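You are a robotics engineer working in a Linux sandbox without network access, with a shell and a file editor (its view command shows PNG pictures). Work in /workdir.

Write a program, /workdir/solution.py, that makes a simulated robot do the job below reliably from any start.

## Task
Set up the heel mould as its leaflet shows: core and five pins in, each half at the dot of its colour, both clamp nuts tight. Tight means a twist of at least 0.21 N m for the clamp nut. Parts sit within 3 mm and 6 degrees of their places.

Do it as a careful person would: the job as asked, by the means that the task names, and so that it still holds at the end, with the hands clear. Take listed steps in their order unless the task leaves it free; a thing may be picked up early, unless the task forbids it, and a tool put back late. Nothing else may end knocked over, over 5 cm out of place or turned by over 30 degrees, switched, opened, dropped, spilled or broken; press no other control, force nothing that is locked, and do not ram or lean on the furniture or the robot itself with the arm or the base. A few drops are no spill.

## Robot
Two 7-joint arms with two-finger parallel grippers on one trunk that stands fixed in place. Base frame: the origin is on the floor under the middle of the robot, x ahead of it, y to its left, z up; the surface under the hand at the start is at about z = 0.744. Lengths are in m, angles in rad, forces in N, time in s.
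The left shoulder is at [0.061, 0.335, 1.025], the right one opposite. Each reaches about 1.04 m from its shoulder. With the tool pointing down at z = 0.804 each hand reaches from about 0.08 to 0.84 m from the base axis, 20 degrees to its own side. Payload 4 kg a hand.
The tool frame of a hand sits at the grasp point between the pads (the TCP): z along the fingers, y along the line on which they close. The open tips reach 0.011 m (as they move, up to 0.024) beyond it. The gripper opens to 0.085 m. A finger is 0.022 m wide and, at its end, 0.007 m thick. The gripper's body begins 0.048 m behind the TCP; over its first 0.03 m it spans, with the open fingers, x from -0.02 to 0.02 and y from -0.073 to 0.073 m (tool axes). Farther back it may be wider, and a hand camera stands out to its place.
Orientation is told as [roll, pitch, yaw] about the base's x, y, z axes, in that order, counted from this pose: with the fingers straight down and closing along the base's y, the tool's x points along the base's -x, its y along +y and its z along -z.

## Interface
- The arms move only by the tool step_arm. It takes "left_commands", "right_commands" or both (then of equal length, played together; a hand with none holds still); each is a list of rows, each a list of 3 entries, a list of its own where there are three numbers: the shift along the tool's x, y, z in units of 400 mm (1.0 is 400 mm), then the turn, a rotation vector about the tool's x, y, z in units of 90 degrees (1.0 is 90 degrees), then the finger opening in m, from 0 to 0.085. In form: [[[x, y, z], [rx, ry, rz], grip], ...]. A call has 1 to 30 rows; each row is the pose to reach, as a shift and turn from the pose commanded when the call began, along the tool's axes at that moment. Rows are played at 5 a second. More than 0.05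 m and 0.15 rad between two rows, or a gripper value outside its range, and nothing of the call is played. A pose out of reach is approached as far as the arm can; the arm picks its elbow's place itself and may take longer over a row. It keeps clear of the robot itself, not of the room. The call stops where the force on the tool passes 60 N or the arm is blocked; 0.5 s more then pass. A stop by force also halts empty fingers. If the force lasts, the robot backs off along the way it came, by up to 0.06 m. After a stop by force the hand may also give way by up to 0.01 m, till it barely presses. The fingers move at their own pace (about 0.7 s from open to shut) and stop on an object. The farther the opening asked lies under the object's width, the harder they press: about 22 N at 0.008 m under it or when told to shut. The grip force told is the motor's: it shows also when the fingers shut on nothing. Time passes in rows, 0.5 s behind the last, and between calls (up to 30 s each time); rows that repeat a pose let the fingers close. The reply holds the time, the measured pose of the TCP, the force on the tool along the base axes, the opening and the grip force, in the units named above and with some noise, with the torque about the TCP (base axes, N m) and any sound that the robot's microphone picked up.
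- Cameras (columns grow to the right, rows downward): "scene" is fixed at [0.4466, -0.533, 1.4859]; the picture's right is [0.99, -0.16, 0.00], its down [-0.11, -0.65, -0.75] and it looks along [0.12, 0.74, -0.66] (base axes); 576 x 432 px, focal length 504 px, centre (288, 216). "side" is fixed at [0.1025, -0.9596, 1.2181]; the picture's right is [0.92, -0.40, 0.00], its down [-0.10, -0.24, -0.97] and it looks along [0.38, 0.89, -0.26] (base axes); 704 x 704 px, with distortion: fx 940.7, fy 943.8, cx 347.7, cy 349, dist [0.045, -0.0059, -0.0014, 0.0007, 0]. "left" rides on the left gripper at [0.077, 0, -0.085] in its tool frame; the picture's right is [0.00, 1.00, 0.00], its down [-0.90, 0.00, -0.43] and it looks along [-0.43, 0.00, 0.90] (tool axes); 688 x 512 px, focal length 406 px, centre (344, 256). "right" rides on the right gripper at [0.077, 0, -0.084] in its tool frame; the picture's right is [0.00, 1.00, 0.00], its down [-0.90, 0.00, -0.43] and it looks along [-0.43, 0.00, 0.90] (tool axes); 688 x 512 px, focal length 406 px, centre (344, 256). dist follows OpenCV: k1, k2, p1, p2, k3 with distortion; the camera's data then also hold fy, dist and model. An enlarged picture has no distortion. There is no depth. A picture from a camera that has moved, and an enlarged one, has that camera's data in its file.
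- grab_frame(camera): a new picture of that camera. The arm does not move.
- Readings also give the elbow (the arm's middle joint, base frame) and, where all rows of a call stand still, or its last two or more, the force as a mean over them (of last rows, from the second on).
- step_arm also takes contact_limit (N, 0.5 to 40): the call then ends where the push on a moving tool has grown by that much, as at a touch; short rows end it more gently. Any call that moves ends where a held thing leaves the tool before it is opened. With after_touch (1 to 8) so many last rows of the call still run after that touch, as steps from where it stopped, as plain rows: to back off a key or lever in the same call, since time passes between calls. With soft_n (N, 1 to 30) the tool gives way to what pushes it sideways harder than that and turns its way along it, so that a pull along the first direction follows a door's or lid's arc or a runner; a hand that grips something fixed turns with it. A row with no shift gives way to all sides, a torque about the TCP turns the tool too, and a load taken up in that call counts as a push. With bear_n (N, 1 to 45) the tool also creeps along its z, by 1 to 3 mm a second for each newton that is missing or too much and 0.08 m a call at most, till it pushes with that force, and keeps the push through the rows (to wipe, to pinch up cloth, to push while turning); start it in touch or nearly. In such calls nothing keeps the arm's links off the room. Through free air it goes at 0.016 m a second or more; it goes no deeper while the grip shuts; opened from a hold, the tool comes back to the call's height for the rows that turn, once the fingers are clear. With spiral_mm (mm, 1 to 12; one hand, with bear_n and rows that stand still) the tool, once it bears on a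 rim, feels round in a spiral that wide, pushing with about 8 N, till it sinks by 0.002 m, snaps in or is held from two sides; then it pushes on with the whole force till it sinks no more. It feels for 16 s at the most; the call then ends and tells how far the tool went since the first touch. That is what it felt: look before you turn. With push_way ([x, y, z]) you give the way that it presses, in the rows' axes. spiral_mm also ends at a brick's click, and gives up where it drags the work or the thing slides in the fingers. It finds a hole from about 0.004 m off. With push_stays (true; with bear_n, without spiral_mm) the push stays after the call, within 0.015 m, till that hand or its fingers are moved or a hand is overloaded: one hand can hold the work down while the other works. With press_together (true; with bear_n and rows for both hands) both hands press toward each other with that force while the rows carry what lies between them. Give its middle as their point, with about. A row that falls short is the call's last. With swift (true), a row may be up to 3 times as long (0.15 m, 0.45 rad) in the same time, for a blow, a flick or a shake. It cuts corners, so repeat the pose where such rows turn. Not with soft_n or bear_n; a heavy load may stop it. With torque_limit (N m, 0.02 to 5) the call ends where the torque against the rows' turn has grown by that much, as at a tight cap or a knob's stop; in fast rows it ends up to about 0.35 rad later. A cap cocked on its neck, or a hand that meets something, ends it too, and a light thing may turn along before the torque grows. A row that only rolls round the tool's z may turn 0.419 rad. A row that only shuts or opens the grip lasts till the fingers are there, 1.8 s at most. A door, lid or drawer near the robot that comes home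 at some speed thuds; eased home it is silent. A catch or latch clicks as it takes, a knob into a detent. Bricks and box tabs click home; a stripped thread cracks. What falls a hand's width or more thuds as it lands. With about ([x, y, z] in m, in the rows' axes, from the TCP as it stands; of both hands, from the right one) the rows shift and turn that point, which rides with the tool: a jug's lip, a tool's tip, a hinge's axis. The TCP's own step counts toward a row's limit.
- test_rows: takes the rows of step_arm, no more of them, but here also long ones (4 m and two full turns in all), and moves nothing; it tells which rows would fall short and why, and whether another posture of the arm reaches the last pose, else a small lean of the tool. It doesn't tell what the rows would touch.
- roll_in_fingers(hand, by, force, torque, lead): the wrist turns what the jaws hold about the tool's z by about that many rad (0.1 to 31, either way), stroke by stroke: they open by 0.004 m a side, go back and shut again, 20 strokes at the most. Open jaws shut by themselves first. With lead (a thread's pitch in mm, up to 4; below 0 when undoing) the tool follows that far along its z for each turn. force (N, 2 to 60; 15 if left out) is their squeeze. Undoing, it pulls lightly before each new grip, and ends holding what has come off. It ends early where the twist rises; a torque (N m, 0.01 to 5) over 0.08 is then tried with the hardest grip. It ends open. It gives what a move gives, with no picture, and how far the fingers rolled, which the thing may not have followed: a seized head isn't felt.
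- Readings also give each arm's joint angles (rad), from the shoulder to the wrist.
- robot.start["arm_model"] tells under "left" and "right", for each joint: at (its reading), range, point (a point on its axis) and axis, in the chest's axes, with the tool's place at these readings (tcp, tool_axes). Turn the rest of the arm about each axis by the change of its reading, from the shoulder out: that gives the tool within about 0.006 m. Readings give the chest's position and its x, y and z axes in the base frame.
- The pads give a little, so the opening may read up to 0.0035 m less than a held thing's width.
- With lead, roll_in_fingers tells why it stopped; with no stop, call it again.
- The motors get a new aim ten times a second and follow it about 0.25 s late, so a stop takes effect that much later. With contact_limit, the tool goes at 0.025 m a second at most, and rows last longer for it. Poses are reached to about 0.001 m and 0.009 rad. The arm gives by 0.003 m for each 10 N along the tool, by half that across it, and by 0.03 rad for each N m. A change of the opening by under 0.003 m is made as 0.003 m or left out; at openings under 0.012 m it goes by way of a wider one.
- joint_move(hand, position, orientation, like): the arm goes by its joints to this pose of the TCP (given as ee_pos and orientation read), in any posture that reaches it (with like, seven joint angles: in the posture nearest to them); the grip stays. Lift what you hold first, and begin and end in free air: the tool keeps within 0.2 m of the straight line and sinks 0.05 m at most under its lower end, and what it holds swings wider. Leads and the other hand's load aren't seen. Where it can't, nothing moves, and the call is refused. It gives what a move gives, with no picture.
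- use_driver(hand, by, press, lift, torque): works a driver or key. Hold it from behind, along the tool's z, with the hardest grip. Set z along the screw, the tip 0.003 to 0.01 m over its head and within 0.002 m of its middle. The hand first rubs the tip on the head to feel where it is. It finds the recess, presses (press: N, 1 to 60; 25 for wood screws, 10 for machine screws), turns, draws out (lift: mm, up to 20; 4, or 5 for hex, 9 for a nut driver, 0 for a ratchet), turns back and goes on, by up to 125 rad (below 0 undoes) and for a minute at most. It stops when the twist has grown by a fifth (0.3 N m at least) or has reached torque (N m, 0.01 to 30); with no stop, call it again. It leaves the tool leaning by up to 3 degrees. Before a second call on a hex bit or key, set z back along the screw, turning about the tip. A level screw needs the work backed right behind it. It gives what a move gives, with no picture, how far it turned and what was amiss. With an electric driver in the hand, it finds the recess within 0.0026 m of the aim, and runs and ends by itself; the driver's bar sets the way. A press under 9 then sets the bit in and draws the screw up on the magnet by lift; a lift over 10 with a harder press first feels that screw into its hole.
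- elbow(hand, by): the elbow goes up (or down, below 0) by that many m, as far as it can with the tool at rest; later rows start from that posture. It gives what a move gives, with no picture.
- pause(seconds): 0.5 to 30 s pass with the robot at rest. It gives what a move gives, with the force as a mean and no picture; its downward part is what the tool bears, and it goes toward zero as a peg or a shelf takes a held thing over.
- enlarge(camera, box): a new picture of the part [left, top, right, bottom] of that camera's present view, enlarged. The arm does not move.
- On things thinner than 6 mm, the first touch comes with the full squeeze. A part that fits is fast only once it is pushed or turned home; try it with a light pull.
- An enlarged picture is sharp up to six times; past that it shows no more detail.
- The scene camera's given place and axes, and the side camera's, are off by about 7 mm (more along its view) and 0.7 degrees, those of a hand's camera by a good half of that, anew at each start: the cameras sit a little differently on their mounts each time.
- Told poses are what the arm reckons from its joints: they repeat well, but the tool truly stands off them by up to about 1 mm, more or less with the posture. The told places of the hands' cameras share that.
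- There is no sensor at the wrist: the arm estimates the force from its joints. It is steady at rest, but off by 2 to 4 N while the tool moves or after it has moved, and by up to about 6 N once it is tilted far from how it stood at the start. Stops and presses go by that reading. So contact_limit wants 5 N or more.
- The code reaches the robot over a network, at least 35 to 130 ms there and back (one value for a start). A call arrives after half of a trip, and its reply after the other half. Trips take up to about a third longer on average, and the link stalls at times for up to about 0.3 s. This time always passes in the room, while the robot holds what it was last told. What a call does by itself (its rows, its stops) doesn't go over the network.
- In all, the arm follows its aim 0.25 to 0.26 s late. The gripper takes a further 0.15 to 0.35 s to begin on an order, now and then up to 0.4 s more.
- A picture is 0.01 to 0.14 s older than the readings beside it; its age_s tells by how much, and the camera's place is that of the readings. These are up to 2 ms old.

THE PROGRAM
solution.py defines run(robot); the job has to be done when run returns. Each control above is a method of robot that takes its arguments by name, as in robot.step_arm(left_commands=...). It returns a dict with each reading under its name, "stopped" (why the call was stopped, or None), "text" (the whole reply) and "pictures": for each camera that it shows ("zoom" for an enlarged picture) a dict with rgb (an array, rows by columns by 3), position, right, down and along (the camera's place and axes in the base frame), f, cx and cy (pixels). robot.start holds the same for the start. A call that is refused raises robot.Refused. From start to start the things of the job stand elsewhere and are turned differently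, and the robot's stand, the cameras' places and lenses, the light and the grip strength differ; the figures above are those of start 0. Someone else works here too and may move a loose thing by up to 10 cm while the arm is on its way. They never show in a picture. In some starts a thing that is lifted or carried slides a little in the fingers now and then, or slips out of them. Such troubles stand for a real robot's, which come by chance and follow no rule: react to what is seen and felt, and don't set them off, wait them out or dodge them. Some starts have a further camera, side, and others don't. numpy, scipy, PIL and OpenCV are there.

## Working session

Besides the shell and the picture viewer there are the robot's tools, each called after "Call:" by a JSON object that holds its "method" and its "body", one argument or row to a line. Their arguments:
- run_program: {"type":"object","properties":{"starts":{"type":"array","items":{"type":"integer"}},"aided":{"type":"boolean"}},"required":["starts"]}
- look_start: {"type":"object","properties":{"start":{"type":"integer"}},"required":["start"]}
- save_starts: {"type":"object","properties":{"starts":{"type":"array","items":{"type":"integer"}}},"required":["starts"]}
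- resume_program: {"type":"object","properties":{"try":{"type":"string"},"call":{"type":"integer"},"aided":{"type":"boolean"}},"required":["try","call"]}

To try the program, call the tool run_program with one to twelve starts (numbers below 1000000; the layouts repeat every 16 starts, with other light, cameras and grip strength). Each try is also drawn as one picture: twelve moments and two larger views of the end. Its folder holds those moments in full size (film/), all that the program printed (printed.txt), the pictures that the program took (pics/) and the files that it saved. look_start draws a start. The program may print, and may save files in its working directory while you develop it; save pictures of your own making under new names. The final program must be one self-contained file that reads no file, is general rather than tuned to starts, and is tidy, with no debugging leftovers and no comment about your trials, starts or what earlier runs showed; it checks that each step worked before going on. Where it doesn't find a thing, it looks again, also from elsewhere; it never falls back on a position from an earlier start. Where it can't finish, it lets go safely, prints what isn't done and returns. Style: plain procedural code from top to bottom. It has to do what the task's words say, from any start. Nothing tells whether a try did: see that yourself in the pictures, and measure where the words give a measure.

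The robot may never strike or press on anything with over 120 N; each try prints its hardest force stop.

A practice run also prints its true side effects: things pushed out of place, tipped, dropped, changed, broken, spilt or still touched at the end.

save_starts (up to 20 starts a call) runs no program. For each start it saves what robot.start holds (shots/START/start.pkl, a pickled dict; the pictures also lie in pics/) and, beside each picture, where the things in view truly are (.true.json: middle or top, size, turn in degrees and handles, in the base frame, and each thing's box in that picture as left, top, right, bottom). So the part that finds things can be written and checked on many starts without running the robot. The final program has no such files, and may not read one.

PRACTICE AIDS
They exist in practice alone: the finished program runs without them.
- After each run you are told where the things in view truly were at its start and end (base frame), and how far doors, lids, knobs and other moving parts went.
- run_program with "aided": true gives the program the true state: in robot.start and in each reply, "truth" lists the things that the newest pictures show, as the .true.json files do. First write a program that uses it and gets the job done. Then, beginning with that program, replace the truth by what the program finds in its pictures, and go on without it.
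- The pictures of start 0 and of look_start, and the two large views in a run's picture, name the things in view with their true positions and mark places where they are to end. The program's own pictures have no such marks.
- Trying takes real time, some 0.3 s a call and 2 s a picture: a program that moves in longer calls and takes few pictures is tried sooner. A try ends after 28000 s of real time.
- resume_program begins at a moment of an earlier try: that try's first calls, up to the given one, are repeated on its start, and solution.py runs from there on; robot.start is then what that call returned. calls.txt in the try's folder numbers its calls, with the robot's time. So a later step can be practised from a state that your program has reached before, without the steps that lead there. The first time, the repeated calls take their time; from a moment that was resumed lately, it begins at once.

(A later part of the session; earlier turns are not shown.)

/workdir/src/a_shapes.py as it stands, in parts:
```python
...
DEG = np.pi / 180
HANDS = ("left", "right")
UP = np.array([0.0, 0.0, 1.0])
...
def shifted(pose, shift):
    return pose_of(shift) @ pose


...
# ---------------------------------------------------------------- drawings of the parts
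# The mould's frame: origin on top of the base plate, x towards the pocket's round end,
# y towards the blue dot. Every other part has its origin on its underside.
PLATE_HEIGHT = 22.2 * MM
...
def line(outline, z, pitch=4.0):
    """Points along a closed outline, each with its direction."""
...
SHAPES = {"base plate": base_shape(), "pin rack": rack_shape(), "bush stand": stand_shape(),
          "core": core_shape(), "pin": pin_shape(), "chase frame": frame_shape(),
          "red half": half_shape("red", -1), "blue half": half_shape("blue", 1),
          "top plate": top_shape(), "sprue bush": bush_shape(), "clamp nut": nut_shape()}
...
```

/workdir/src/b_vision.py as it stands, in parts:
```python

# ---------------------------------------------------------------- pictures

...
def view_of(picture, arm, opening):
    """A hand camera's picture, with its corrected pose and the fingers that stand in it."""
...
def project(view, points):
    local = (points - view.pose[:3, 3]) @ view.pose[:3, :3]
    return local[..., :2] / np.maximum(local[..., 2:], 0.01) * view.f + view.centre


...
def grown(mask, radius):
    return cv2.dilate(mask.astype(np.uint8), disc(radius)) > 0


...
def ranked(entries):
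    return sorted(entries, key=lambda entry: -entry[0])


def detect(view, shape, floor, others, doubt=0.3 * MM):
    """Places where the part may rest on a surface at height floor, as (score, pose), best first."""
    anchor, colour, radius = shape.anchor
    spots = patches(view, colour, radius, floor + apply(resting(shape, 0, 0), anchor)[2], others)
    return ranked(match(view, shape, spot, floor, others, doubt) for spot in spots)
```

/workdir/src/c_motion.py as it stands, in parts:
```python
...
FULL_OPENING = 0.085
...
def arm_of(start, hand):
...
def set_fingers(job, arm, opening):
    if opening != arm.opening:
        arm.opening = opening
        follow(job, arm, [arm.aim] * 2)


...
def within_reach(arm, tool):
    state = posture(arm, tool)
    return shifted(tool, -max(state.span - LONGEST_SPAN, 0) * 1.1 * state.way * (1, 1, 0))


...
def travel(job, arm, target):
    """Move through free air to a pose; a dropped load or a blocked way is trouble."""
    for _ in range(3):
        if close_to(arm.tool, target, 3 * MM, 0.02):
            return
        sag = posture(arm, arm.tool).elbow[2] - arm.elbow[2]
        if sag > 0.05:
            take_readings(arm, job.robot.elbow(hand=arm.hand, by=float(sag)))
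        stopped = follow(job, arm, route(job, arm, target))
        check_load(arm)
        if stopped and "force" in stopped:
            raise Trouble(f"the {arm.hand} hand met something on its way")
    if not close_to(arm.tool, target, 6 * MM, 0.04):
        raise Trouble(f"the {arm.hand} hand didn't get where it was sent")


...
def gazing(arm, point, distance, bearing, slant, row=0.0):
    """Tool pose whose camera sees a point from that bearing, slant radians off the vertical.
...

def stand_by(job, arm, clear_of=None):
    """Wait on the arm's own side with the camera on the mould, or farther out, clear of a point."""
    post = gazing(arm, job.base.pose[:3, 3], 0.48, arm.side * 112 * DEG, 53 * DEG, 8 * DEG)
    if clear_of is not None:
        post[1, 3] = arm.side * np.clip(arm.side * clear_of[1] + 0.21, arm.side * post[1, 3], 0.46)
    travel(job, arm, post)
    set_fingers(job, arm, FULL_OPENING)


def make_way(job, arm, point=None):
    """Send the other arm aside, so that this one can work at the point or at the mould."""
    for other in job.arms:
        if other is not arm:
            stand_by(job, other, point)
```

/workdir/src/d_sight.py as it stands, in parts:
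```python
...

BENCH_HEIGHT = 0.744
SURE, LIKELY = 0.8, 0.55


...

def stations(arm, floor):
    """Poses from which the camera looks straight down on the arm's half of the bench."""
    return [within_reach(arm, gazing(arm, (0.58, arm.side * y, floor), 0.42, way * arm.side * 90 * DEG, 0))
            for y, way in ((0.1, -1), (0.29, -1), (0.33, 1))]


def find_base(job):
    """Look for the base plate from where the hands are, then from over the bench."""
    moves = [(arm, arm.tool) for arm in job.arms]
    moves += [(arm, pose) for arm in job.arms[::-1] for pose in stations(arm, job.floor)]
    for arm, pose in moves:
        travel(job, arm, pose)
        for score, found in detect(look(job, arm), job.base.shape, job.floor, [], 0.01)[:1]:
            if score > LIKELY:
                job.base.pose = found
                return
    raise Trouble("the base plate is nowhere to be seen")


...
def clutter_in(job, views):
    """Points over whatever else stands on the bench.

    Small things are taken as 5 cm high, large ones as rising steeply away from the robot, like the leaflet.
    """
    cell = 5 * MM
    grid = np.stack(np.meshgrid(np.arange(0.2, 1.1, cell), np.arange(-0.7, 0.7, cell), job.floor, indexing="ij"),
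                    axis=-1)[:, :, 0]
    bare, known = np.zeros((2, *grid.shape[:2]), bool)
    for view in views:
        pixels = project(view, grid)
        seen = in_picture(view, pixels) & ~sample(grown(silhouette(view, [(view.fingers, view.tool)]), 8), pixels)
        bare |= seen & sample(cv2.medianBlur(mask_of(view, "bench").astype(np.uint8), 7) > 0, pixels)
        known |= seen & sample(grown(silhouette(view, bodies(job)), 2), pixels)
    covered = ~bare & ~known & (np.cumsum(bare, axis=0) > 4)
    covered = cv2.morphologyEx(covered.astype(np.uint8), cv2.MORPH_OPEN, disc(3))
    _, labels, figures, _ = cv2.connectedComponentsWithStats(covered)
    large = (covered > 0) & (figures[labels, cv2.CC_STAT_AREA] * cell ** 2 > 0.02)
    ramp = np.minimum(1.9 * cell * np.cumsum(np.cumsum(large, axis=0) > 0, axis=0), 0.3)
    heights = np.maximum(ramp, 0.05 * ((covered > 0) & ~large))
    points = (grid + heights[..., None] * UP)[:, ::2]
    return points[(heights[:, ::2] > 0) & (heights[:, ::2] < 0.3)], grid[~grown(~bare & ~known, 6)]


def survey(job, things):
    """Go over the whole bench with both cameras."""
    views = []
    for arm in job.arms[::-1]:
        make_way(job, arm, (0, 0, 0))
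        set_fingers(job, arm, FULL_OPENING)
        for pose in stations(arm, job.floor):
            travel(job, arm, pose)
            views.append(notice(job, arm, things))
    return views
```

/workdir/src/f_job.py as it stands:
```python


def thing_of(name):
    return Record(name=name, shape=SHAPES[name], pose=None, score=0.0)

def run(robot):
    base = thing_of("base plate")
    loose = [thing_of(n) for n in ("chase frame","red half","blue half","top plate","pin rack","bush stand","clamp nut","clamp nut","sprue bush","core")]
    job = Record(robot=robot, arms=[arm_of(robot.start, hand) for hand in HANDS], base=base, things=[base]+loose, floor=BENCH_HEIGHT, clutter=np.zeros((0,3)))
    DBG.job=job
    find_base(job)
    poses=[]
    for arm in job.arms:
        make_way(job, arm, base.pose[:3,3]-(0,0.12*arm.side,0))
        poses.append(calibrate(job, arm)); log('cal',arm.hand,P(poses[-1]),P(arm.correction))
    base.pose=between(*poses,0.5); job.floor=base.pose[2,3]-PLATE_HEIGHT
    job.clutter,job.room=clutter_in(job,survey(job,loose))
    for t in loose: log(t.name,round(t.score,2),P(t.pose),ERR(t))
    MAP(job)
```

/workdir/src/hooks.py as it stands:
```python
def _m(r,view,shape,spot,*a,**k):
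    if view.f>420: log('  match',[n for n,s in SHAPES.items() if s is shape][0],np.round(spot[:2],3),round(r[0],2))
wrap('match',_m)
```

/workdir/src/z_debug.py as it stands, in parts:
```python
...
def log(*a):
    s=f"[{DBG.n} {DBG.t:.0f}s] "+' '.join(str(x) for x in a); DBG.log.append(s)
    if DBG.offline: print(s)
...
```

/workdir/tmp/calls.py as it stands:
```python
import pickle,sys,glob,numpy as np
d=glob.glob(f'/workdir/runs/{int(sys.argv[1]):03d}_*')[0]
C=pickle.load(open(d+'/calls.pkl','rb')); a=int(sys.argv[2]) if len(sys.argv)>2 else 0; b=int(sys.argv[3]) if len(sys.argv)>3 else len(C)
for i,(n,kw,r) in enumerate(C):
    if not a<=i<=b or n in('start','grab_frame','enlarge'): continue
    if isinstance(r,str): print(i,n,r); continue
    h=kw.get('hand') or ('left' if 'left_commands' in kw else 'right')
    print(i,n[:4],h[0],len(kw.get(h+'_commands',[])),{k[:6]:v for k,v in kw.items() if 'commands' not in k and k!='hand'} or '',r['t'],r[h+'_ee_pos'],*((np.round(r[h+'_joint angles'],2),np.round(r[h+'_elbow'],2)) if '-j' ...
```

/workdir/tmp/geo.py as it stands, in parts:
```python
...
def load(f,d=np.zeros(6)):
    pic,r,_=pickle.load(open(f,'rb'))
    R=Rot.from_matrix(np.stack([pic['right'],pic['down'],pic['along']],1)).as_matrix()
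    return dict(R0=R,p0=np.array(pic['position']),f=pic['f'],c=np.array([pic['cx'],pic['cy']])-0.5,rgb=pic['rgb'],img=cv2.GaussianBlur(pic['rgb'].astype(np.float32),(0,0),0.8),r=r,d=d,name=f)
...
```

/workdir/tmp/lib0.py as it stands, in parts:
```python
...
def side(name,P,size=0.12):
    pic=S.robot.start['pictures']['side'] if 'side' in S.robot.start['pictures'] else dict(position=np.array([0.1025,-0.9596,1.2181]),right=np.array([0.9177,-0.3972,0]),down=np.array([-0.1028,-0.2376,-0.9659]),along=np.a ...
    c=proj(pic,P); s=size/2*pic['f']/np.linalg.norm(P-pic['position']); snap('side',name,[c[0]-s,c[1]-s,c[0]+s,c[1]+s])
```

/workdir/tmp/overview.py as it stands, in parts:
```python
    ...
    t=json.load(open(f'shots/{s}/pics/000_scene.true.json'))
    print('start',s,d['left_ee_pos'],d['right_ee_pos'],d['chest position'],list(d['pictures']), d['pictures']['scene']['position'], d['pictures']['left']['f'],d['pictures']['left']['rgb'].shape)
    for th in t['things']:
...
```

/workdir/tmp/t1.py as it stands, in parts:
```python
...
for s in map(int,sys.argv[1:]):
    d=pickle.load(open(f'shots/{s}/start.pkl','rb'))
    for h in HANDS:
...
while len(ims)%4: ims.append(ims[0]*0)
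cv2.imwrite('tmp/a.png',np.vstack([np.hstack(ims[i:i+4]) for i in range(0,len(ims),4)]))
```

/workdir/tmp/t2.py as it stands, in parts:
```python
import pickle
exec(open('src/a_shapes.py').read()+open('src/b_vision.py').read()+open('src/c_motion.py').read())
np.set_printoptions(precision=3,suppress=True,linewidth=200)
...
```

View /workdir/runs/007_start2/film.png

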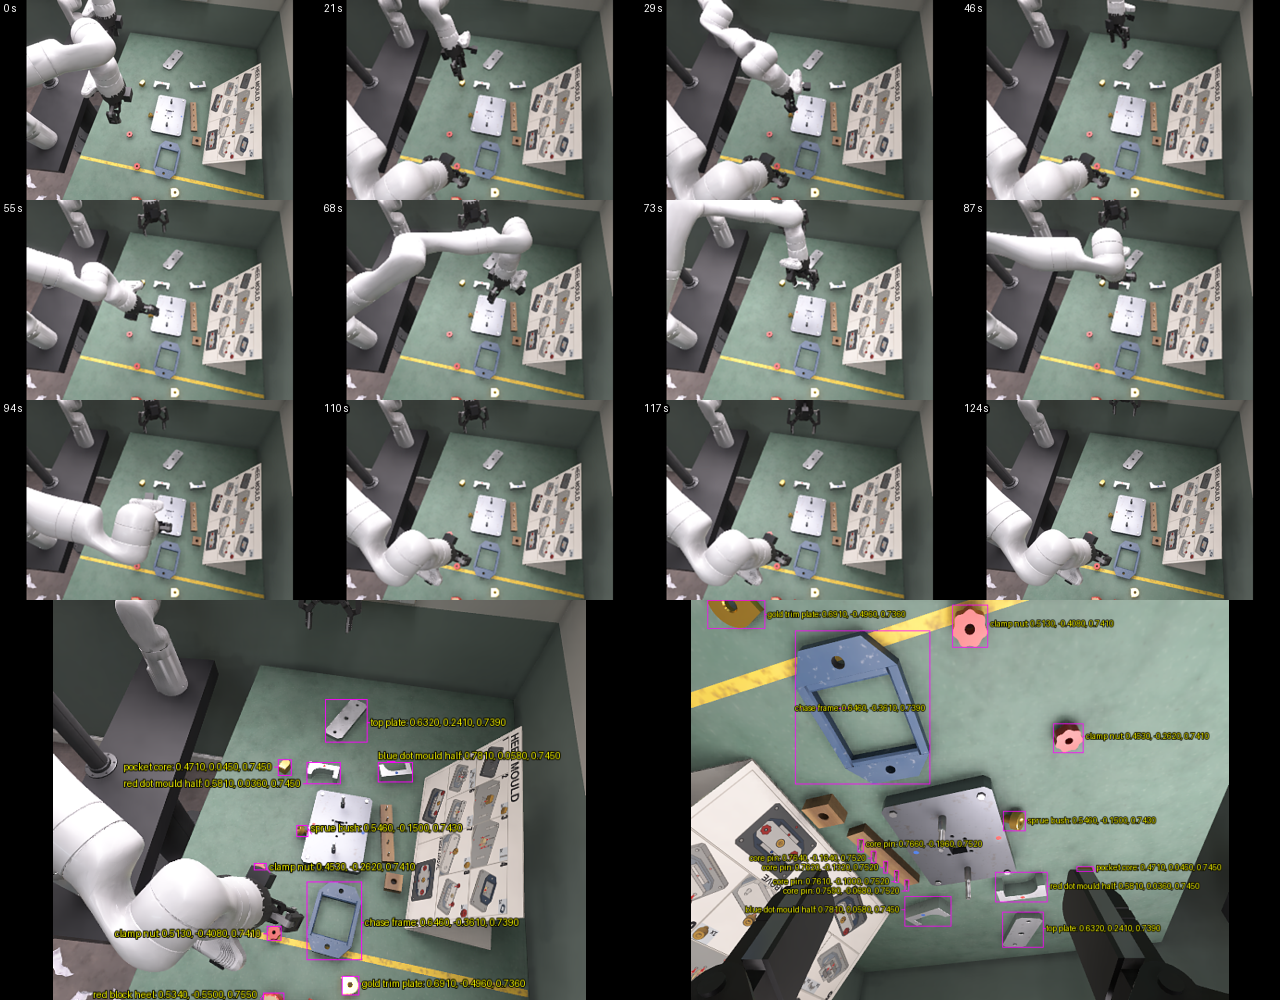

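View /workdir/tmp/ov_side0.png

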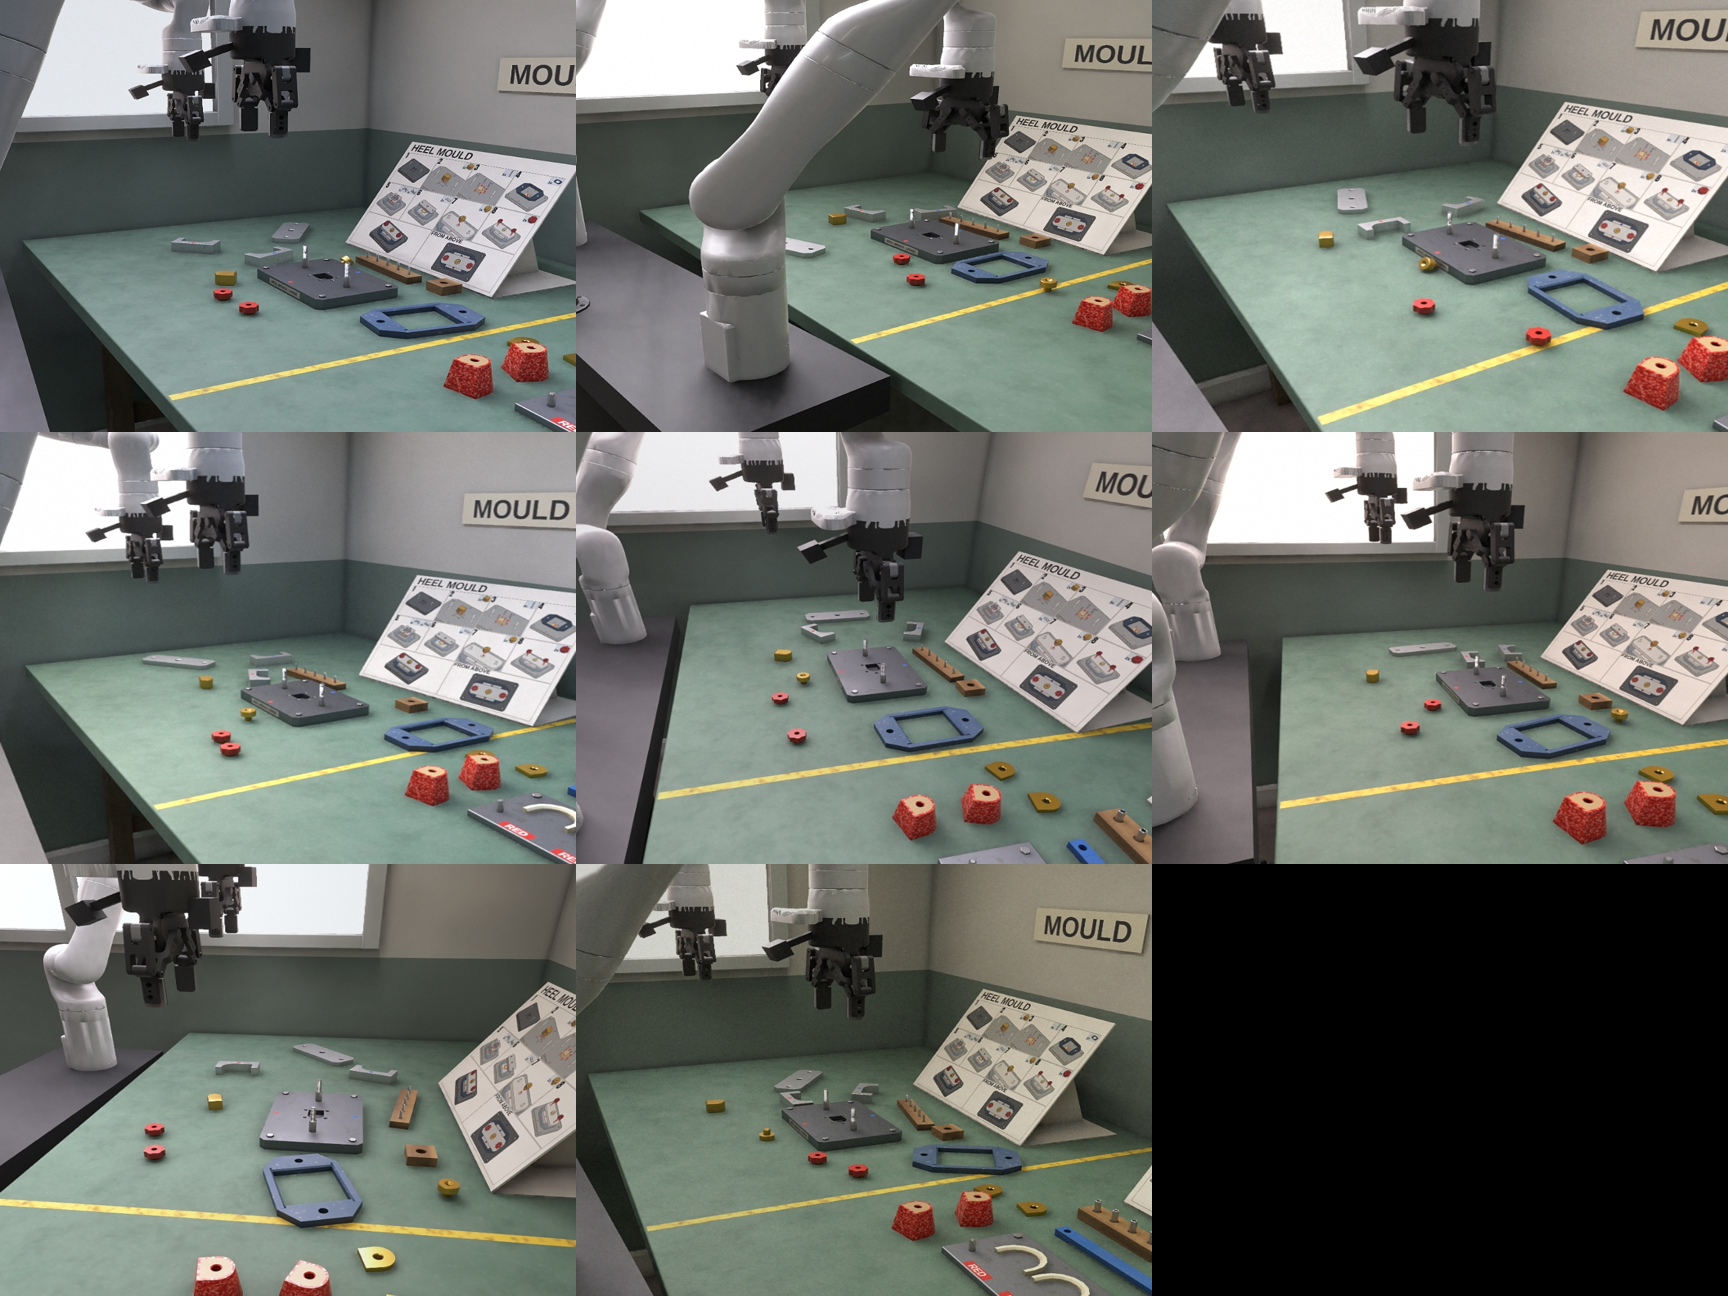

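```bash
cd /workdir && export OMP_NUM_THREADS=1 OPENBLAS_NUM_THREADS=1 && cat > tmp/t3.py <<'EOF'
import pickle,json
exec(open('src/a_shapes.py').read()+open('src/b_vision.py').read()+open('src/c_motion.py').read())
np.set_printoptions(precision=3,suppress=True,linewidth=200)
ims=[];B={}
for s in range(32):
    d=pickle.load(open(f'shots/{s}/start.pkl','rb'))
    V={h:view_of(d['pictures'][h],arm_of(d,h),0.085) for h in HANDS}
    f=ranked([x for h in HANDS for x in detect(V[h],SHAPES['base plate'],0.744,[],0.01)[:1]]); b=f[0][1]; B[s]=b
    if s>=16: continue
    tr=[t for c in('left','right','scene') for t in json.load(open(f'shots/{s}/pics/000_{c}.true.json'))['things']]
    print(s,b[:3,3],round(np.degrees(np.arctan2(b[1,0],b[0,0]))),'L',d['left_ee_pos'],d['left_elbow'],'R',d['right_ee_pos'],'max dy',round(max(t['centre'][1] for t in tr)-b[1,3],3))
    xs=np.arange(1.1,0.2,-0.0025); ys=b[1,3]+np.arange(0.85,-0.15,-0.0025)
    g=np.stack(np.meshgrid(xs,ys,b[2,3]-0.022,indexing='ij'),-1)[:,:,0]
    im=cv2.remap(d['pictures']['left']['rgb'],project(V['left'],g).astype(np.float32),None,cv2.INTER_LINEAR)[...,::-1].copy()
    for dy in (.5,.6,.7): cv2.line(im,(int((.85-dy)/.0025),0),(int((.85-dy)/.0025),400),(0,0,255))
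    cv2.putText(im,str(s),(5,20),0,.7,(255,255,255),2); ims.append(im[:360,:400])
cv2.imwrite('tmp/a.png',np.vstack([np.hstack(ims[i:i+4]) for i in range(0,16,4)])); pickle.dump(B,open('tmp/bases.pkl','wb'))
EOF
python3 tmp/t3.py
```

```text
0 [0.646 0.101 0.764] -85 L [0.4996, 0.4007, 1.046] [0.2081, 0.3011, 1.418] R [0.4485, -0.0994, 1.1159] max dy 0.373
1 [ 0.595 -0.102  0.754] -96 L [0.4416, 0.1283, 1.0573] [0.2089, 0.334, 1.418] R [0.4679, -0.2766, 1.0185] max dy 0.231
2 [ 0.638 -0.144  0.757] -96 L [0.3736, 0.039, 1.0553] [0.1571, 0.258, 1.4279] R [0.4682, -0.2764, 1.0496] max dy 0.385
3 [0.665 0.06  0.754] -89 L [0.4602, 0.2894, 1.0245] [0.2029, 0.4589, 1.399] R [0.45, -0.0936, 1.0928] max dy 0.41
4 [ 0.565 -0.014  0.767] -91 L [0.4103, 0.2071, 1.0831] [0.2041, 0.4439, 1.4039] R [0.5044, -0.2024, 1.0242] max dy 0.359
5 [ 0.584 -0.103  0.748] -94 L [0.4428, 0.1215, 1.0914] [0.1981, 0.317, 1.422] R [0.4694, -0.2737, 1.0423] max dy 0.325
6 [0.575 0.076 0.773] -87 L [0.3935, 0.2378, 1.1244] [0.1804, 0.4669, 1.404] R [0.4396, -0.1348, 1.079] max dy 0.392
7 [ 0.601 -0.028  0.751] -95 L [0.4245, 0.177, 1.0722] [0.1662, 0.3499, 1.4311] R [0.4721, -0.2699, 1.0768] max dy 0.313
8 [ 0.596 -0.05   0.767] -89 L [0.4449, 0.1152, 1.0739] [0.2031, 0.313, 1.4201] R [0.4968, -0.3167, 1.0364] max dy 0.34
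9 [0.649 0.062 0.771] -87 L [0.4134, 0.2016, 1.0994] [0.139, 0.3521, 1.4382] R [0.4388, -0.1376, 1.0443] max dy 0.368
10 [ 0.601 -0.081  0.758] -97 L [0.4304, 0.1603, 1.082] [0.1789, 0.3449, 1.428] R [0.4881, -0.2383, 1.032] max dy 0.375
11 [ 0.626 -0.149  0.772] -95 L [0.435, 0.1492, 1.1178] [0.1771, 0.331, 1.4291] R [0.4815, -0.2505, 1.0437] max dy 0.394
12 [ 0.623 -0.027  0.767] -85 L [0.4309, 0.16, 1.0633] [0.1849, 0.3499, 1.426] R [0.4011, -0.2253, 1.1247] max dy 0.373
13 [ 0.569 -0.111  0.752] -91 L [0.5383, 0.0737, 1.0472] [0.299, 0.2769, 1.3668] R [0.4504, -0.3039, 1.0906] max dy 0.355
14 [0.591 0.029 0.763] -92 L [0.4632, 0.283, 1.0999] [0.1601, 0.361, 1.4321] R [0.4501, -0.0942, 1.0694] max dy 0.357
15 [0.641 0.049 0.769] -86 L [0.425, 0.1767, 1.098] [0.2009, 0.3979, 1.415] R [0.4226, -0.1801, 1.1183] max dy 0.231
```

View /workdir/tmp/a.png

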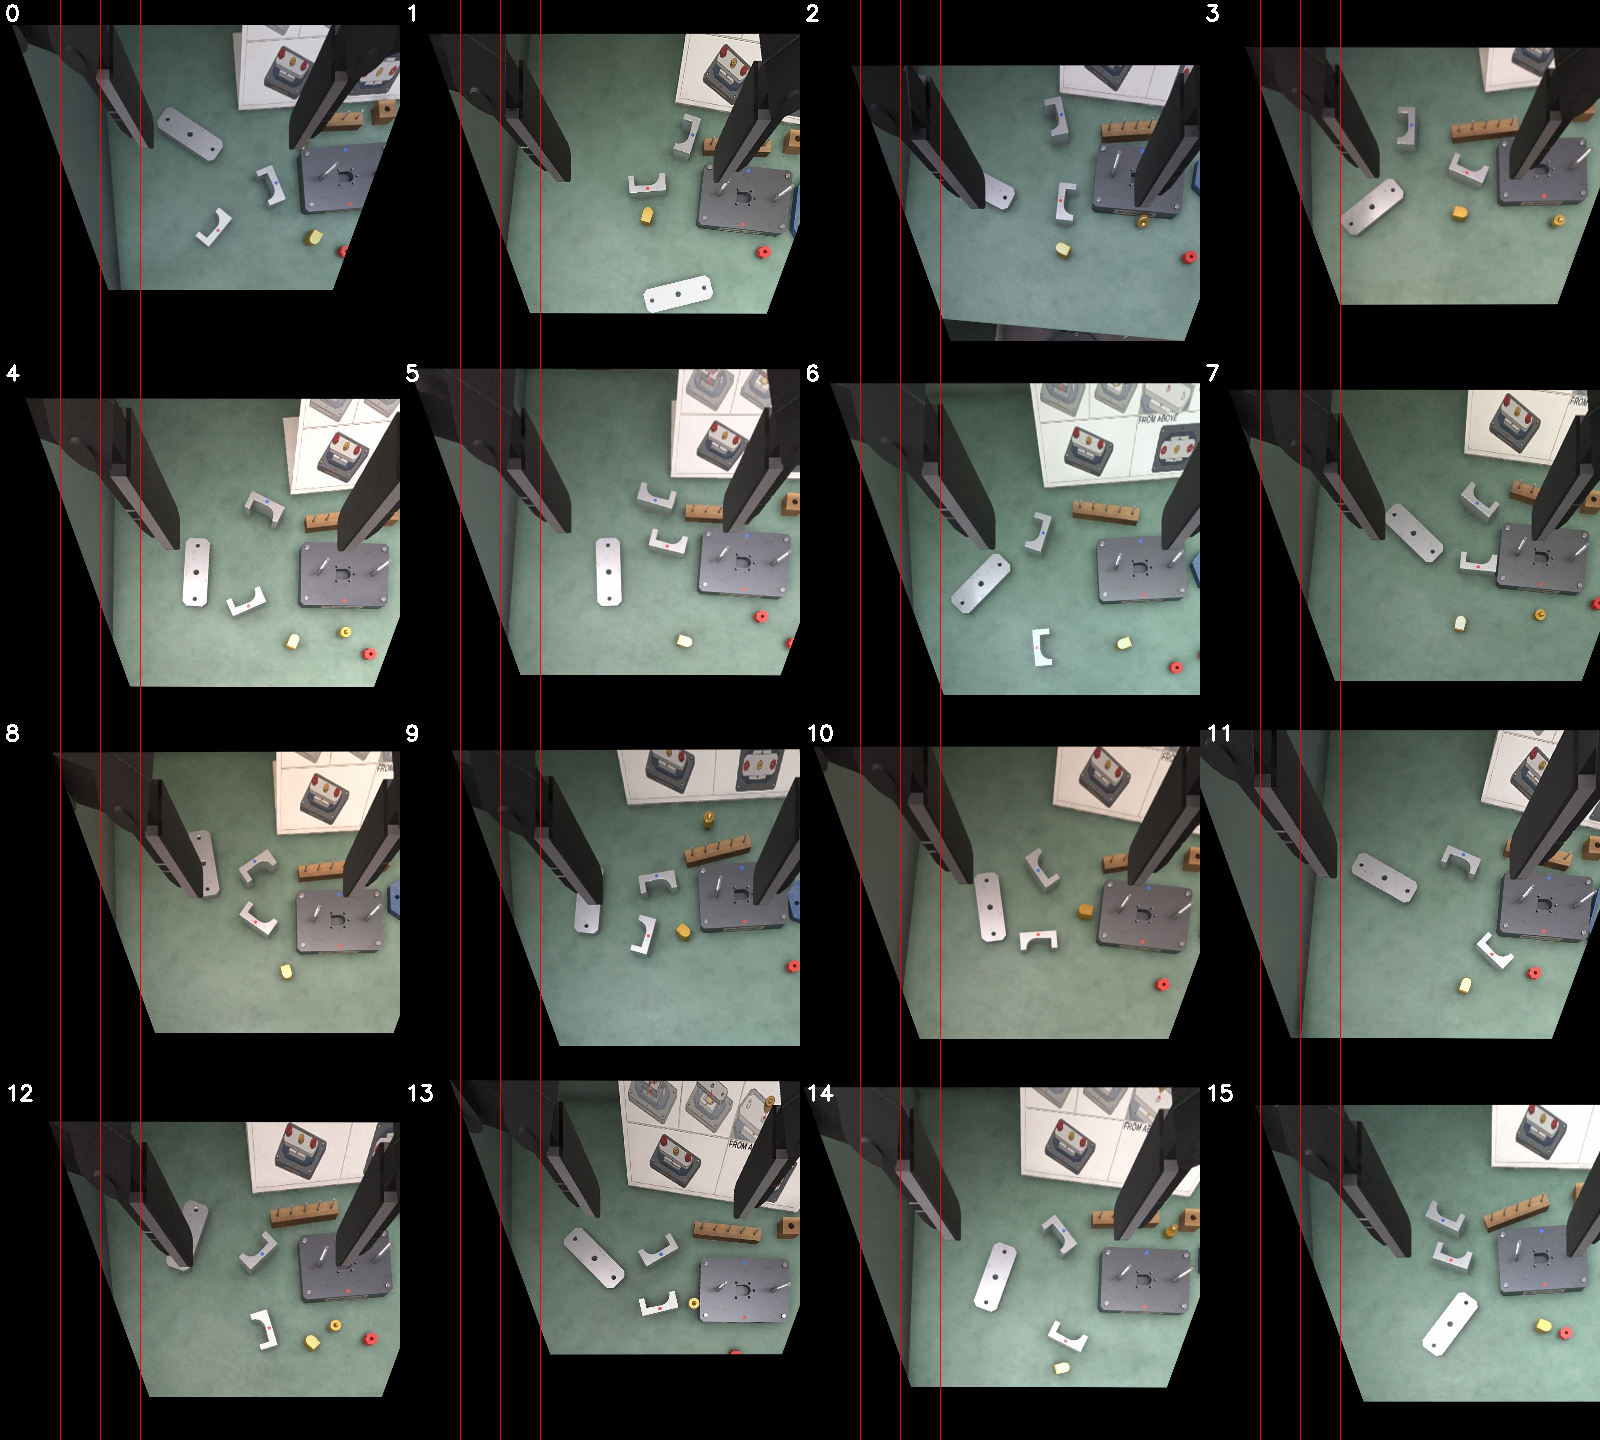

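```bash
cd /workdir
python3 - <<'EOF'
s=open('src/c_motion.py').read()
s=s.replace('''    if clear_of is not None:
        post[1, 3] = arm.side * np.clip(arm.side * clear_of[1] + 0.21, arm.side * post[1, 3], 0.46)
''','''    if clear_of is not None and outward(job, arm, clear_of) > 0.07:
        post = shifted(post, (0, 0.07 * arm.side, 0))
''')
s=s.replace('''def stand_by(''','''def outward(job, arm, points):
    """How far points lie from the mould along the bench, towards the arm's own side."""
    along = job.base.pose[:3, np.argmax(abs(job.base.pose[1, :2]))]
    return (points - job.base.pose[:3, 3]) @ along * np.sign(along[1]) * arm.side


def stand_by(''')
s=s.replace('''        if stopped and "force" in stopped:
''','''        if stopped and ("force" in stopped or "blocked" in stopped):
''').replace("sag > 0.05","sag > 0.08")
open('src/c_motion.py','w').write(s)
s=open('src/d_sight.py').read()
a=s.index('def stations'); b=s.index('    for arm, pose in moves')
s=s[:a]+'''def overhead(arm, point, way):
    """A pose from which the camera looks straight down on a point; it rides on the outer side if way is 1."""
    return within_reach(arm, gazing(arm, point, 0.42, way * arm.side * 90 * DEG, 0))


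def find_base(job):
    """Look for the base plate from where the hands are, then from over the bench."""
    moves = [(arm, arm.tool) for arm in job.arms]
    moves += [(arm, overhead(arm, (x, arm.tool[1, 3], job.floor), -1)) for x in (0.6, 0.45) for arm in job.arms]
'''+s[b:]
s=s.replace('''        make_way(job, arm, (0, 0, 0))
        set_fingers(job, arm, FULL_OPENING)
        for pose in stations(arm, job.floor):
            travel(job, arm, pose)
''','''        make_way(job, arm)
        set_fingers(job, arm, FULL_OPENING)
        for out, way in ((0.06, -1), (0.25, -1), (0.3, 1)):
            travel(job, arm, overhead(arm, job.base.pose[:3, 3] + (-0.02, arm.side * out, -PLATE_HEIGHT), way))
''')
s=s.replace('''    points = (grid + heights[..., None] * UP)[:, ::2]
    return points[(heights[:, ::2] > 0) & (heights[:, ::2] < 0.3)], grid[~grown(~bare & ~known, 6)]''','''    tops = (grid + heights[..., None] * UP)[:, ::2][(heights[:, ::2] > 0) & (heights[:, ::2] < 0.3)]
    ends = grid[::3][abs(abs(outward(job, job.arms[0], grid[::3])) - STATION_END) < cell / 2]
    walls = [ends + height * UP for height in np.arange(0, 0.5, 0.02)]
    return np.vstack([tops, *walls]), grid[~grown(~bare & ~known, 6)]''')
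s=s.replace('''BENCH_HEIGHT = 0.744
''','''BENCH_HEIGHT = 0.744
STATION_END = 0.55
''')
open('src/d_sight.py','w').write(s)
s=open('src/f_job.py').read()
s=s.replace("make_way(job, arm, base.pose[:3,3]-(0,0.12*arm.side,0))","make_way(job, arm, base.pose[:3,3]-(0,0.12*arm.side,0))")
s+='''    pickle.dump(Record(things=[(t.name,t.pose,t.score) for t in job.things],clutter=job.clutter,room=job.room,floor=job.floor,arms=job.arms),open('job.pkl','wb'))
'''
open('src/f_job.py','w').write(s)
EOF
python3 build.py
```

```text
1022 lines
```

Call:
{"method": "run_program", "body": {
  "starts": [0,2,7,9,10,11],
  "aided": true
}}

```text
start 0: the program ran to its end; ended at 123 s after 56 calls; force stops 0; side effects: none; picture: runs/008_start0/film.png
truly, at the start (base frame, m): pocket core middle [0.493, 0.177, 0.758], turned 151.0 degrees; core pin middle [0.775, 0.202, 0.764], turned -87.0 degrees; core pin middle [0.776, 0.171, 0.764], turned -87.0 degrees; core pin middle [0.778, 0.139, 0.764], turned -87.0 degrees; core pin middle [0.78, 0.107, 0.764], turned -87.0 degrees; core pin middle [0.781, 0.075, 0.764], turned -87.0 degrees; chase frame middle [0.683, -0.115, 0.751], turned -4.0 degrees; red dot mould half middle [0.517, 0.416, 0.757], turned -39.0 degrees; blue dot mould half middle [0.615, 0.282, 0.757], turned -158.0 degrees; top plate middle [0.744, 0.474, 0.751], turned 57.0 degrees; sprue bush middle [0.725, 0.198, 0.755], turned 99.0 degrees; clamp nut middle [0.462, 0.098, 0.753], turned 144.0 degrees; clamp nut middle [0.474, 0.019, 0.753], turned 29.0 degrees; red block heel middle [0.612, -0.324, 0.767], turned -73.0 degrees
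truly, at the end (base frame, m): pocket core middle [0.493, 0.177, 0.758], turned 151.0 degrees; core pin middle [0.775, 0.202, 0.764], turned -87.0 degrees; core pin middle [0.776, 0.171, 0.764], turned -87.0 degrees; core pin middle [0.778, 0.139, 0.764], turned -87.0 degrees; core pin middle [0.78, 0.107, 0.764], turned -87.0 degrees; core pin middle [0.781, 0.075, 0.764], turned -87.0 degrees; chase frame middle [0.683, -0.115, 0.751], turned -4.0 degrees; red dot mould half middle [0.517, 0.416, 0.757], turned -39.0 degrees; blue dot mould half middle [0.615, 0.282, 0.757], turned -158.0 degrees; top plate middle [0.744, 0.474, 0.751], turned 57.0 degrees; sprue bush middle [0.725, 0.198, 0.755], turned 99.0 degrees; clamp nut middle [0.462, 0.098, 0.753], turned 144.0 degrees; clamp nut middle [0.474, 0.019, 0.753], turned 29.0 degrees; red block heel middle [0.612, -0.324, 0.767], turned -73.0 degrees; red block heel middle [0.697, -0.316, 0.767], turned -105.0 degrees; gold trim plate middle [0.756, -0.241, 0.748], turned -70.0 degrees

start 2: the program ran to its end; ended at 136 s after 61 calls; force stops 0; side effects: none; picture: runs/008_start2/film.png
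truly, at the start (base frame, m): pocket core middle [0.471, 0.045, 0.745], turned 63.0 degrees; core pin middle [0.759, -0.068, 0.752], turned -87.0 degrees; core pin middle [0.761, -0.1, 0.752], turned -87.0 degrees; core pin middle [0.762, -0.132, 0.752], turned -87.0 degrees; core pin middle [0.764, -0.164, 0.752], turned -87.0 degrees; core pin middle [0.766, -0.196, 0.752], turned -87.0 degrees; chase frame middle [0.646, -0.361, 0.739], turned 81.0 degrees; red dot mould half middle [0.581, 0.036, 0.745], turned 174.0 degrees; blue dot mould half middle [0.781, 0.058, 0.745], turned -168.0 degrees; top plate middle [0.632, 0.241, 0.739], turned -118.0 degrees; sprue bush middle [0.546, -0.15, 0.743], turned 25.0 degrees; clamp nut middle [0.453, -0.262, 0.741], turned 9.0 degrees; clamp nut middle [0.513, -0.408, 0.741], turned -111.0 degrees; red block heel middle [0.534, -0.55, 0.755], turned -84.0 degrees; red block heel middle [0.619, -0.559, 0.755], turned -116.0 degrees; bush stand middle [0.78, -0.263, 0.742], turned -96.0 degrees
truly, at the end (base frame, m): pocket core middle [0.471, 0.045, 0.745], turned 63.0 degrees; core pin middle [0.759, -0.068, 0.752], turned -87.0 degrees; core pin middle [0.761, -0.1, 0.752], turned -87.0 degrees; core pin middle [0.762, -0.132, 0.752], turned -87.0 degrees; core pin middle [0.764, -0.164, 0.752], turned -87.0 degrees; core pin middle [0.766, -0.196, 0.752], turned -87.0 degrees; chase frame middle [0.646, -0.361, 0.739], turned 81.0 degrees; red dot mould half middle [0.581, 0.036, 0.745], turned 174.0 degrees; blue dot mould half middle [0.781, 0.058, 0.745], turned -168.0 degrees; top plate middle [0.632, 0.241, 0.739], turned -118.0 degrees; sprue bush middle [0.546, -0.15, 0.743], turned 25.0 degrees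; clamp nut middle [0.453, -0.262, 0.741], turned 9.0 degrees; clamp nut middle [0.513, -0.408, 0.741], turned -111.0 degrees; red block heel middle [0.534, -0.55, 0.755], turned -84.0 degrees; red block heel middle [0.619, -0.559, 0.755], turned -116.0 degrees; gold trim plate middle [0.691, -0.496, 0.736], turned -81.0 degrees

start 7: the program ran to its end; ended at 127 s after 61 calls; force stops 0; side effects: none; picture: runs/008_start7/film.png
truly, at the start (base frame, m): pocket core middle [0.438, 0.171, 0.744], turned -12.0 degrees; core pin middle [0.769, 0.028, 0.751], turned -108.0 degrees; core pin middle [0.759, -0.002, 0.751], turned -108.0 degrees; core pin middle [0.75, -0.033, 0.751], turned -108.0 degrees; core pin middle [0.74, -0.063, 0.751], turned -108.0 degrees; core pin middle [0.73, -0.094, 0.751], turned -108.0 degrees; chase frame middle [0.694, -0.269, 0.738], turned 146.0 degrees; red dot mould half middle [0.583, 0.128, 0.744], turned -96.0 degrees; blue dot mould half middle [0.732, 0.123, 0.744], turned 51.0 degrees; top plate middle [0.66, 0.285, 0.738], turned -134.0 degrees; sprue bush middle [0.461, -0.026, 0.744], turned 129.0 degrees; clamp nut middle [0.488, -0.167, 0.74], turned 106.0 degrees; clamp nut middle [0.517, -0.244, 0.74], turned 178.0 degrees; red block heel middle [0.495, -0.44, 0.754], turned -84.0 degrees; red block heel middle [0.58, -0.448, 0.754], turned -116.0 degrees; gold trim plate middle [0.652, -0.385, 0.735], turned -81.0 degrees
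truly, at the end (base frame, m): pocket core middle [0.438, 0.171, 0.744], turned -12.0 degrees; core pin middle [0.769, 0.028, 0.751], turned -108.0 degrees; core pin middle [0.759, -0.002, 0.751], turned -108.0 degrees; core pin middle [0.75, -0.033, 0.751], turned -108.0 degrees; core pin middle [0.74, -0.063, 0.751], turned -108.0 degrees; core pin middle [0.73, -0.094, 0.751], turned -108.0 degrees; chase frame middle [0.694, -0.269, 0.738], turned 146.0 degrees; red dot mould half middle [0.583, 0.128, 0.744], turned -96.0 degrees; blue dot mould half middle [0.732, 0.123, 0.744], turned 51.0 degrees; top plate middle [0.66, 0.285, 0.738], turned -134.0 degrees; sprue bush middle [0.461, -0.026, 0.744], turned 129.0 degrees; clamp nut middle [0.488, -0.167, 0.74], turned 106.0 degrees; clamp nut middle [0.517, -0.244, 0.74], turned 178.0 degrees; red block heel middle [0.495, -0.44, 0.754], turned -84.0 degrees; red block heel middle [0.58, -0.448, 0.754], turned -116.0 degrees; gold trim plate middle [0.652, -0.385, 0.735], turned -81.0 degrees

start 9: the program ran to its end; ended at 132 s after 59 calls; force stops 0; side effects: none; picture: runs/008_start9/film.png
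truly, at the start (base frame, m): pocket core middle [0.559, 0.199, 0.763], turned -131.0 degrees; core pin middle [0.745, 0.179, 0.77], turned -76.0 degrees; core pin middle [0.753, 0.148, 0.77], turned -76.0 degrees; core pin middle [0.761, 0.117, 0.77], turned -76.0 degrees; core pin middle [0.769, 0.086, 0.77], turned -76.0 degrees; core pin middle [0.777, 0.055, 0.77], turned -76.0 degrees; chase frame middle [0.651, -0.139, 0.756], turned -74.0 degrees; red dot mould half middle [0.549, 0.295, 0.763], turned -15.0 degrees; blue dot mould half middle [0.674, 0.261, 0.763], turned -80.0 degrees; top plate middle [0.641, 0.43, 0.757], turned -5.0 degrees; sprue bush middle [0.827, 0.14, 0.762], turned -172.0 degrees; clamp nut middle [0.479, -0.068, 0.759], turned -141.0 degrees; clamp nut middle [0.541, -0.155, 0.759], turned -127.0 degrees; red block heel middle [0.612, -0.365, 0.772], turned -74.0 degrees; red block heel middle [0.697, -0.36, 0.772], turned -106.0 degrees
truly, at the end (base frame, m): pocket core middle [0.559, 0.199, 0.763], turned -131.0 degrees; core pin middle [0.745, 0.179, 0.77], turned -76.0 degrees; core pin middle [0.753, 0.148, 0.77], turned -76.0 degrees; core pin middle [0.761, 0.117, 0.77], turned -76.0 degrees; core pin middle [0.769, 0.086, 0.77], turned -76.0 degrees; core pin middle [0.777, 0.055, 0.77], turned -76.0 degrees; chase frame middle [0.651, -0.139, 0.756], turned -74.0 degrees; red dot mould half middle [0.549, 0.295, 0.763], turned -15.0 degrees; blue dot mould half middle [0.674, 0.261, 0.763], turned -80.0 degrees; top plate middle [0.641, 0.43, 0.757], turned -5.0 degrees; sprue bush middle [0.827, 0.14, 0.762], turned -172.0 degrees; clamp nut middle [0.479, -0.068, 0.759], turned -141.0 degrees; clamp nut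 middle [0.541, -0.155, 0.759], turned -127.0 degrees; red block heel middle [0.612, -0.365, 0.772], turned -74.0 degrees; red block heel middle [0.697, -0.36, 0.772], turned -106.0 degrees; gold trim plate middle [0.758, -0.286, 0.754], turned -71.0 degrees

start 10: the program ran to its end; ended at 135 s after 59 calls; force stops 0; side effects: none; picture: runs/008_start10/film.png
truly, at the start (base frame, m): pocket core middle [0.606, 0.065, 0.75], turned 80.0 degrees; core pin middle [0.726, 0.004, 0.757], turned -81.0 degrees; core pin middle [0.731, -0.028, 0.757], turned -81.0 degrees; core pin middle [0.736, -0.06, 0.757], turned -81.0 degrees; core pin middle [0.741, -0.091, 0.757], turned -81.0 degrees; core pin middle [0.746, -0.123, 0.757], turned -81.0 degrees; chase frame middle [0.599, -0.283, 0.743], turned -8.0 degrees; red dot mould half middle [0.532, 0.176, 0.75], turned 94.0 degrees; blue dot mould half middle [0.702, 0.168, 0.75], turned 35.0 degrees; top plate middle [0.617, 0.294, 0.744], turned 8.0 degrees; sprue bush middle [0.488, -0.36, 0.749], turned 115.0 degrees; clamp nut middle [0.432, -0.124, 0.746], turned -91.0 degrees; clamp nut middle [0.42, -0.226, 0.746], turned 101.0 degrees; red block heel middle [0.49, -0.489, 0.759], turned -84.0 degrees; bush stand middle [0.738, -0.203, 0.747], turned -96.0 degrees; gold trim plate middle [0.647, -0.435, 0.741], turned -81.0 degrees
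truly, at the end (base frame, m): pocket core middle [0.606, 0.065, 0.75], turned 80.0 degrees; core pin middle [0.726, 0.004, 0.757], turned -81.0 degrees; core pin middle [0.731, -0.028, 0.757], turned -81.0 degrees; core pin middle [0.736, -0.06, 0.757], turned -81.0 degrees; core pin middle [0.741, -0.091, 0.757], turned -81.0 degrees; core pin middle [0.746, -0.123, 0.757], turned -81.0 degrees; chase frame middle [0.599, -0.283, 0.743], turned -8.0 degrees; red dot mould half middle [0.532, 0.176, 0.75], turned 94.0 degrees; blue dot mould half middle [0.702, 0.168, 0.75], turned 35.0 degrees; top plate middle [0.617, 0.294, 0.744], turned 8.0 degrees; sprue bush middle [0.488, -0.36, 0.749], turned 115.0 degrees; clamp nut middle [0.432, -0.124, 0.746], turned -91.0 degrees; clamp nut middle [0.42, -0.226, 0.746], turned 101.0 degrees; red block heel middle [0.49, -0.489, 0.759], turned -84.0 degrees; red block heel middle [0.575, -0.497, 0.759], turned -116.0 degrees; gold trim plate middle [0.647, -0.435, 0.741], turned -81.0 degrees

start 11: the program ran to its end; ended at 133 s after 74 calls; force stops 0; side effects: none; picture: runs/008_start11/film.png
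truly, at the start (base frame, m): pocket core middle [0.436, 0.047, 0.755], turned -20.0 degrees; core pin middle [0.774, -0.067, 0.762], turned -104.0 degrees; core pin middle [0.767, -0.098, 0.762], turned -104.0 degrees; core pin middle [0.759, -0.129, 0.762], turned -104.0 degrees; core pin middle [0.752, -0.16, 0.762], turned -104.0 degrees; core pin middle [0.744, -0.191, 0.762], turned -104.0 degrees; chase frame middle [0.613, -0.315, 0.749], turned -14.0 degrees; red dot mould half middle [0.518, -0.023, 0.755], turned -133.0 degrees; blue dot mould half middle [0.732, 0.06, 0.755], turned -113.0 degrees; top plate middle [0.698, 0.245, 0.749], turned 61.0 degrees; sprue bush middle [0.738, -0.421, 0.755], turned -138.0 degrees; clamp nut middle [0.468, -0.122, 0.751], turned 149.0 degrees; clamp nut middle [0.439, -0.273, 0.751], turned -4.0 degrees; bush stand middle [0.774, -0.267, 0.752], turned -95.0 degrees; red block heel middle [0.534, -0.558, 0.765], turned -83.0 degrees; core pin rack middle [0.759, -0.129, 0.75], turned -104.0 degrees
truly, at the end (base frame, m): pocket core middle [0.436, 0.047, 0.755], turned -20.0 degrees; core pin middle [0.774, -0.067, 0.762], turned -104.0 degrees; core pin middle [0.767, -0.098, 0.762], turned -104.0 degrees; core pin middle [0.759, -0.129, 0.762], turned -104.0 degrees; core pin middle [0.752, -0.16, 0.762], turned -104.0 degrees; core pin middle [0.744, -0.191, 0.762], turned -104.0 degrees; chase frame middle [0.613, -0.315, 0.749], turned -14.0 degrees; red dot mould half middle [0.518, -0.023, 0.755], turned -133.0 degrees; blue dot mould half middle [0.732, 0.06, 0.755], turned -113.0 degrees; top plate middle [0.698, 0.245, 0.749], turned 61.0 degrees; sprue bush middle [0.738, -0.421, 0.755], turned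 -138.0 degrees; clamp nut middle [0.468, -0.122, 0.751], turned 149.0 degrees; clamp nut middle [0.439, -0.273, 0.751], turned -4.0 degrees; red block heel middle [0.534, -0.558, 0.765], turned -83.0 degrees; red block heel middle [0.618, -0.564, 0.765], turned -115.0 degrees; gold trim plate middle [0.689, -0.5, 0.746], turned -80.0 degrees
```

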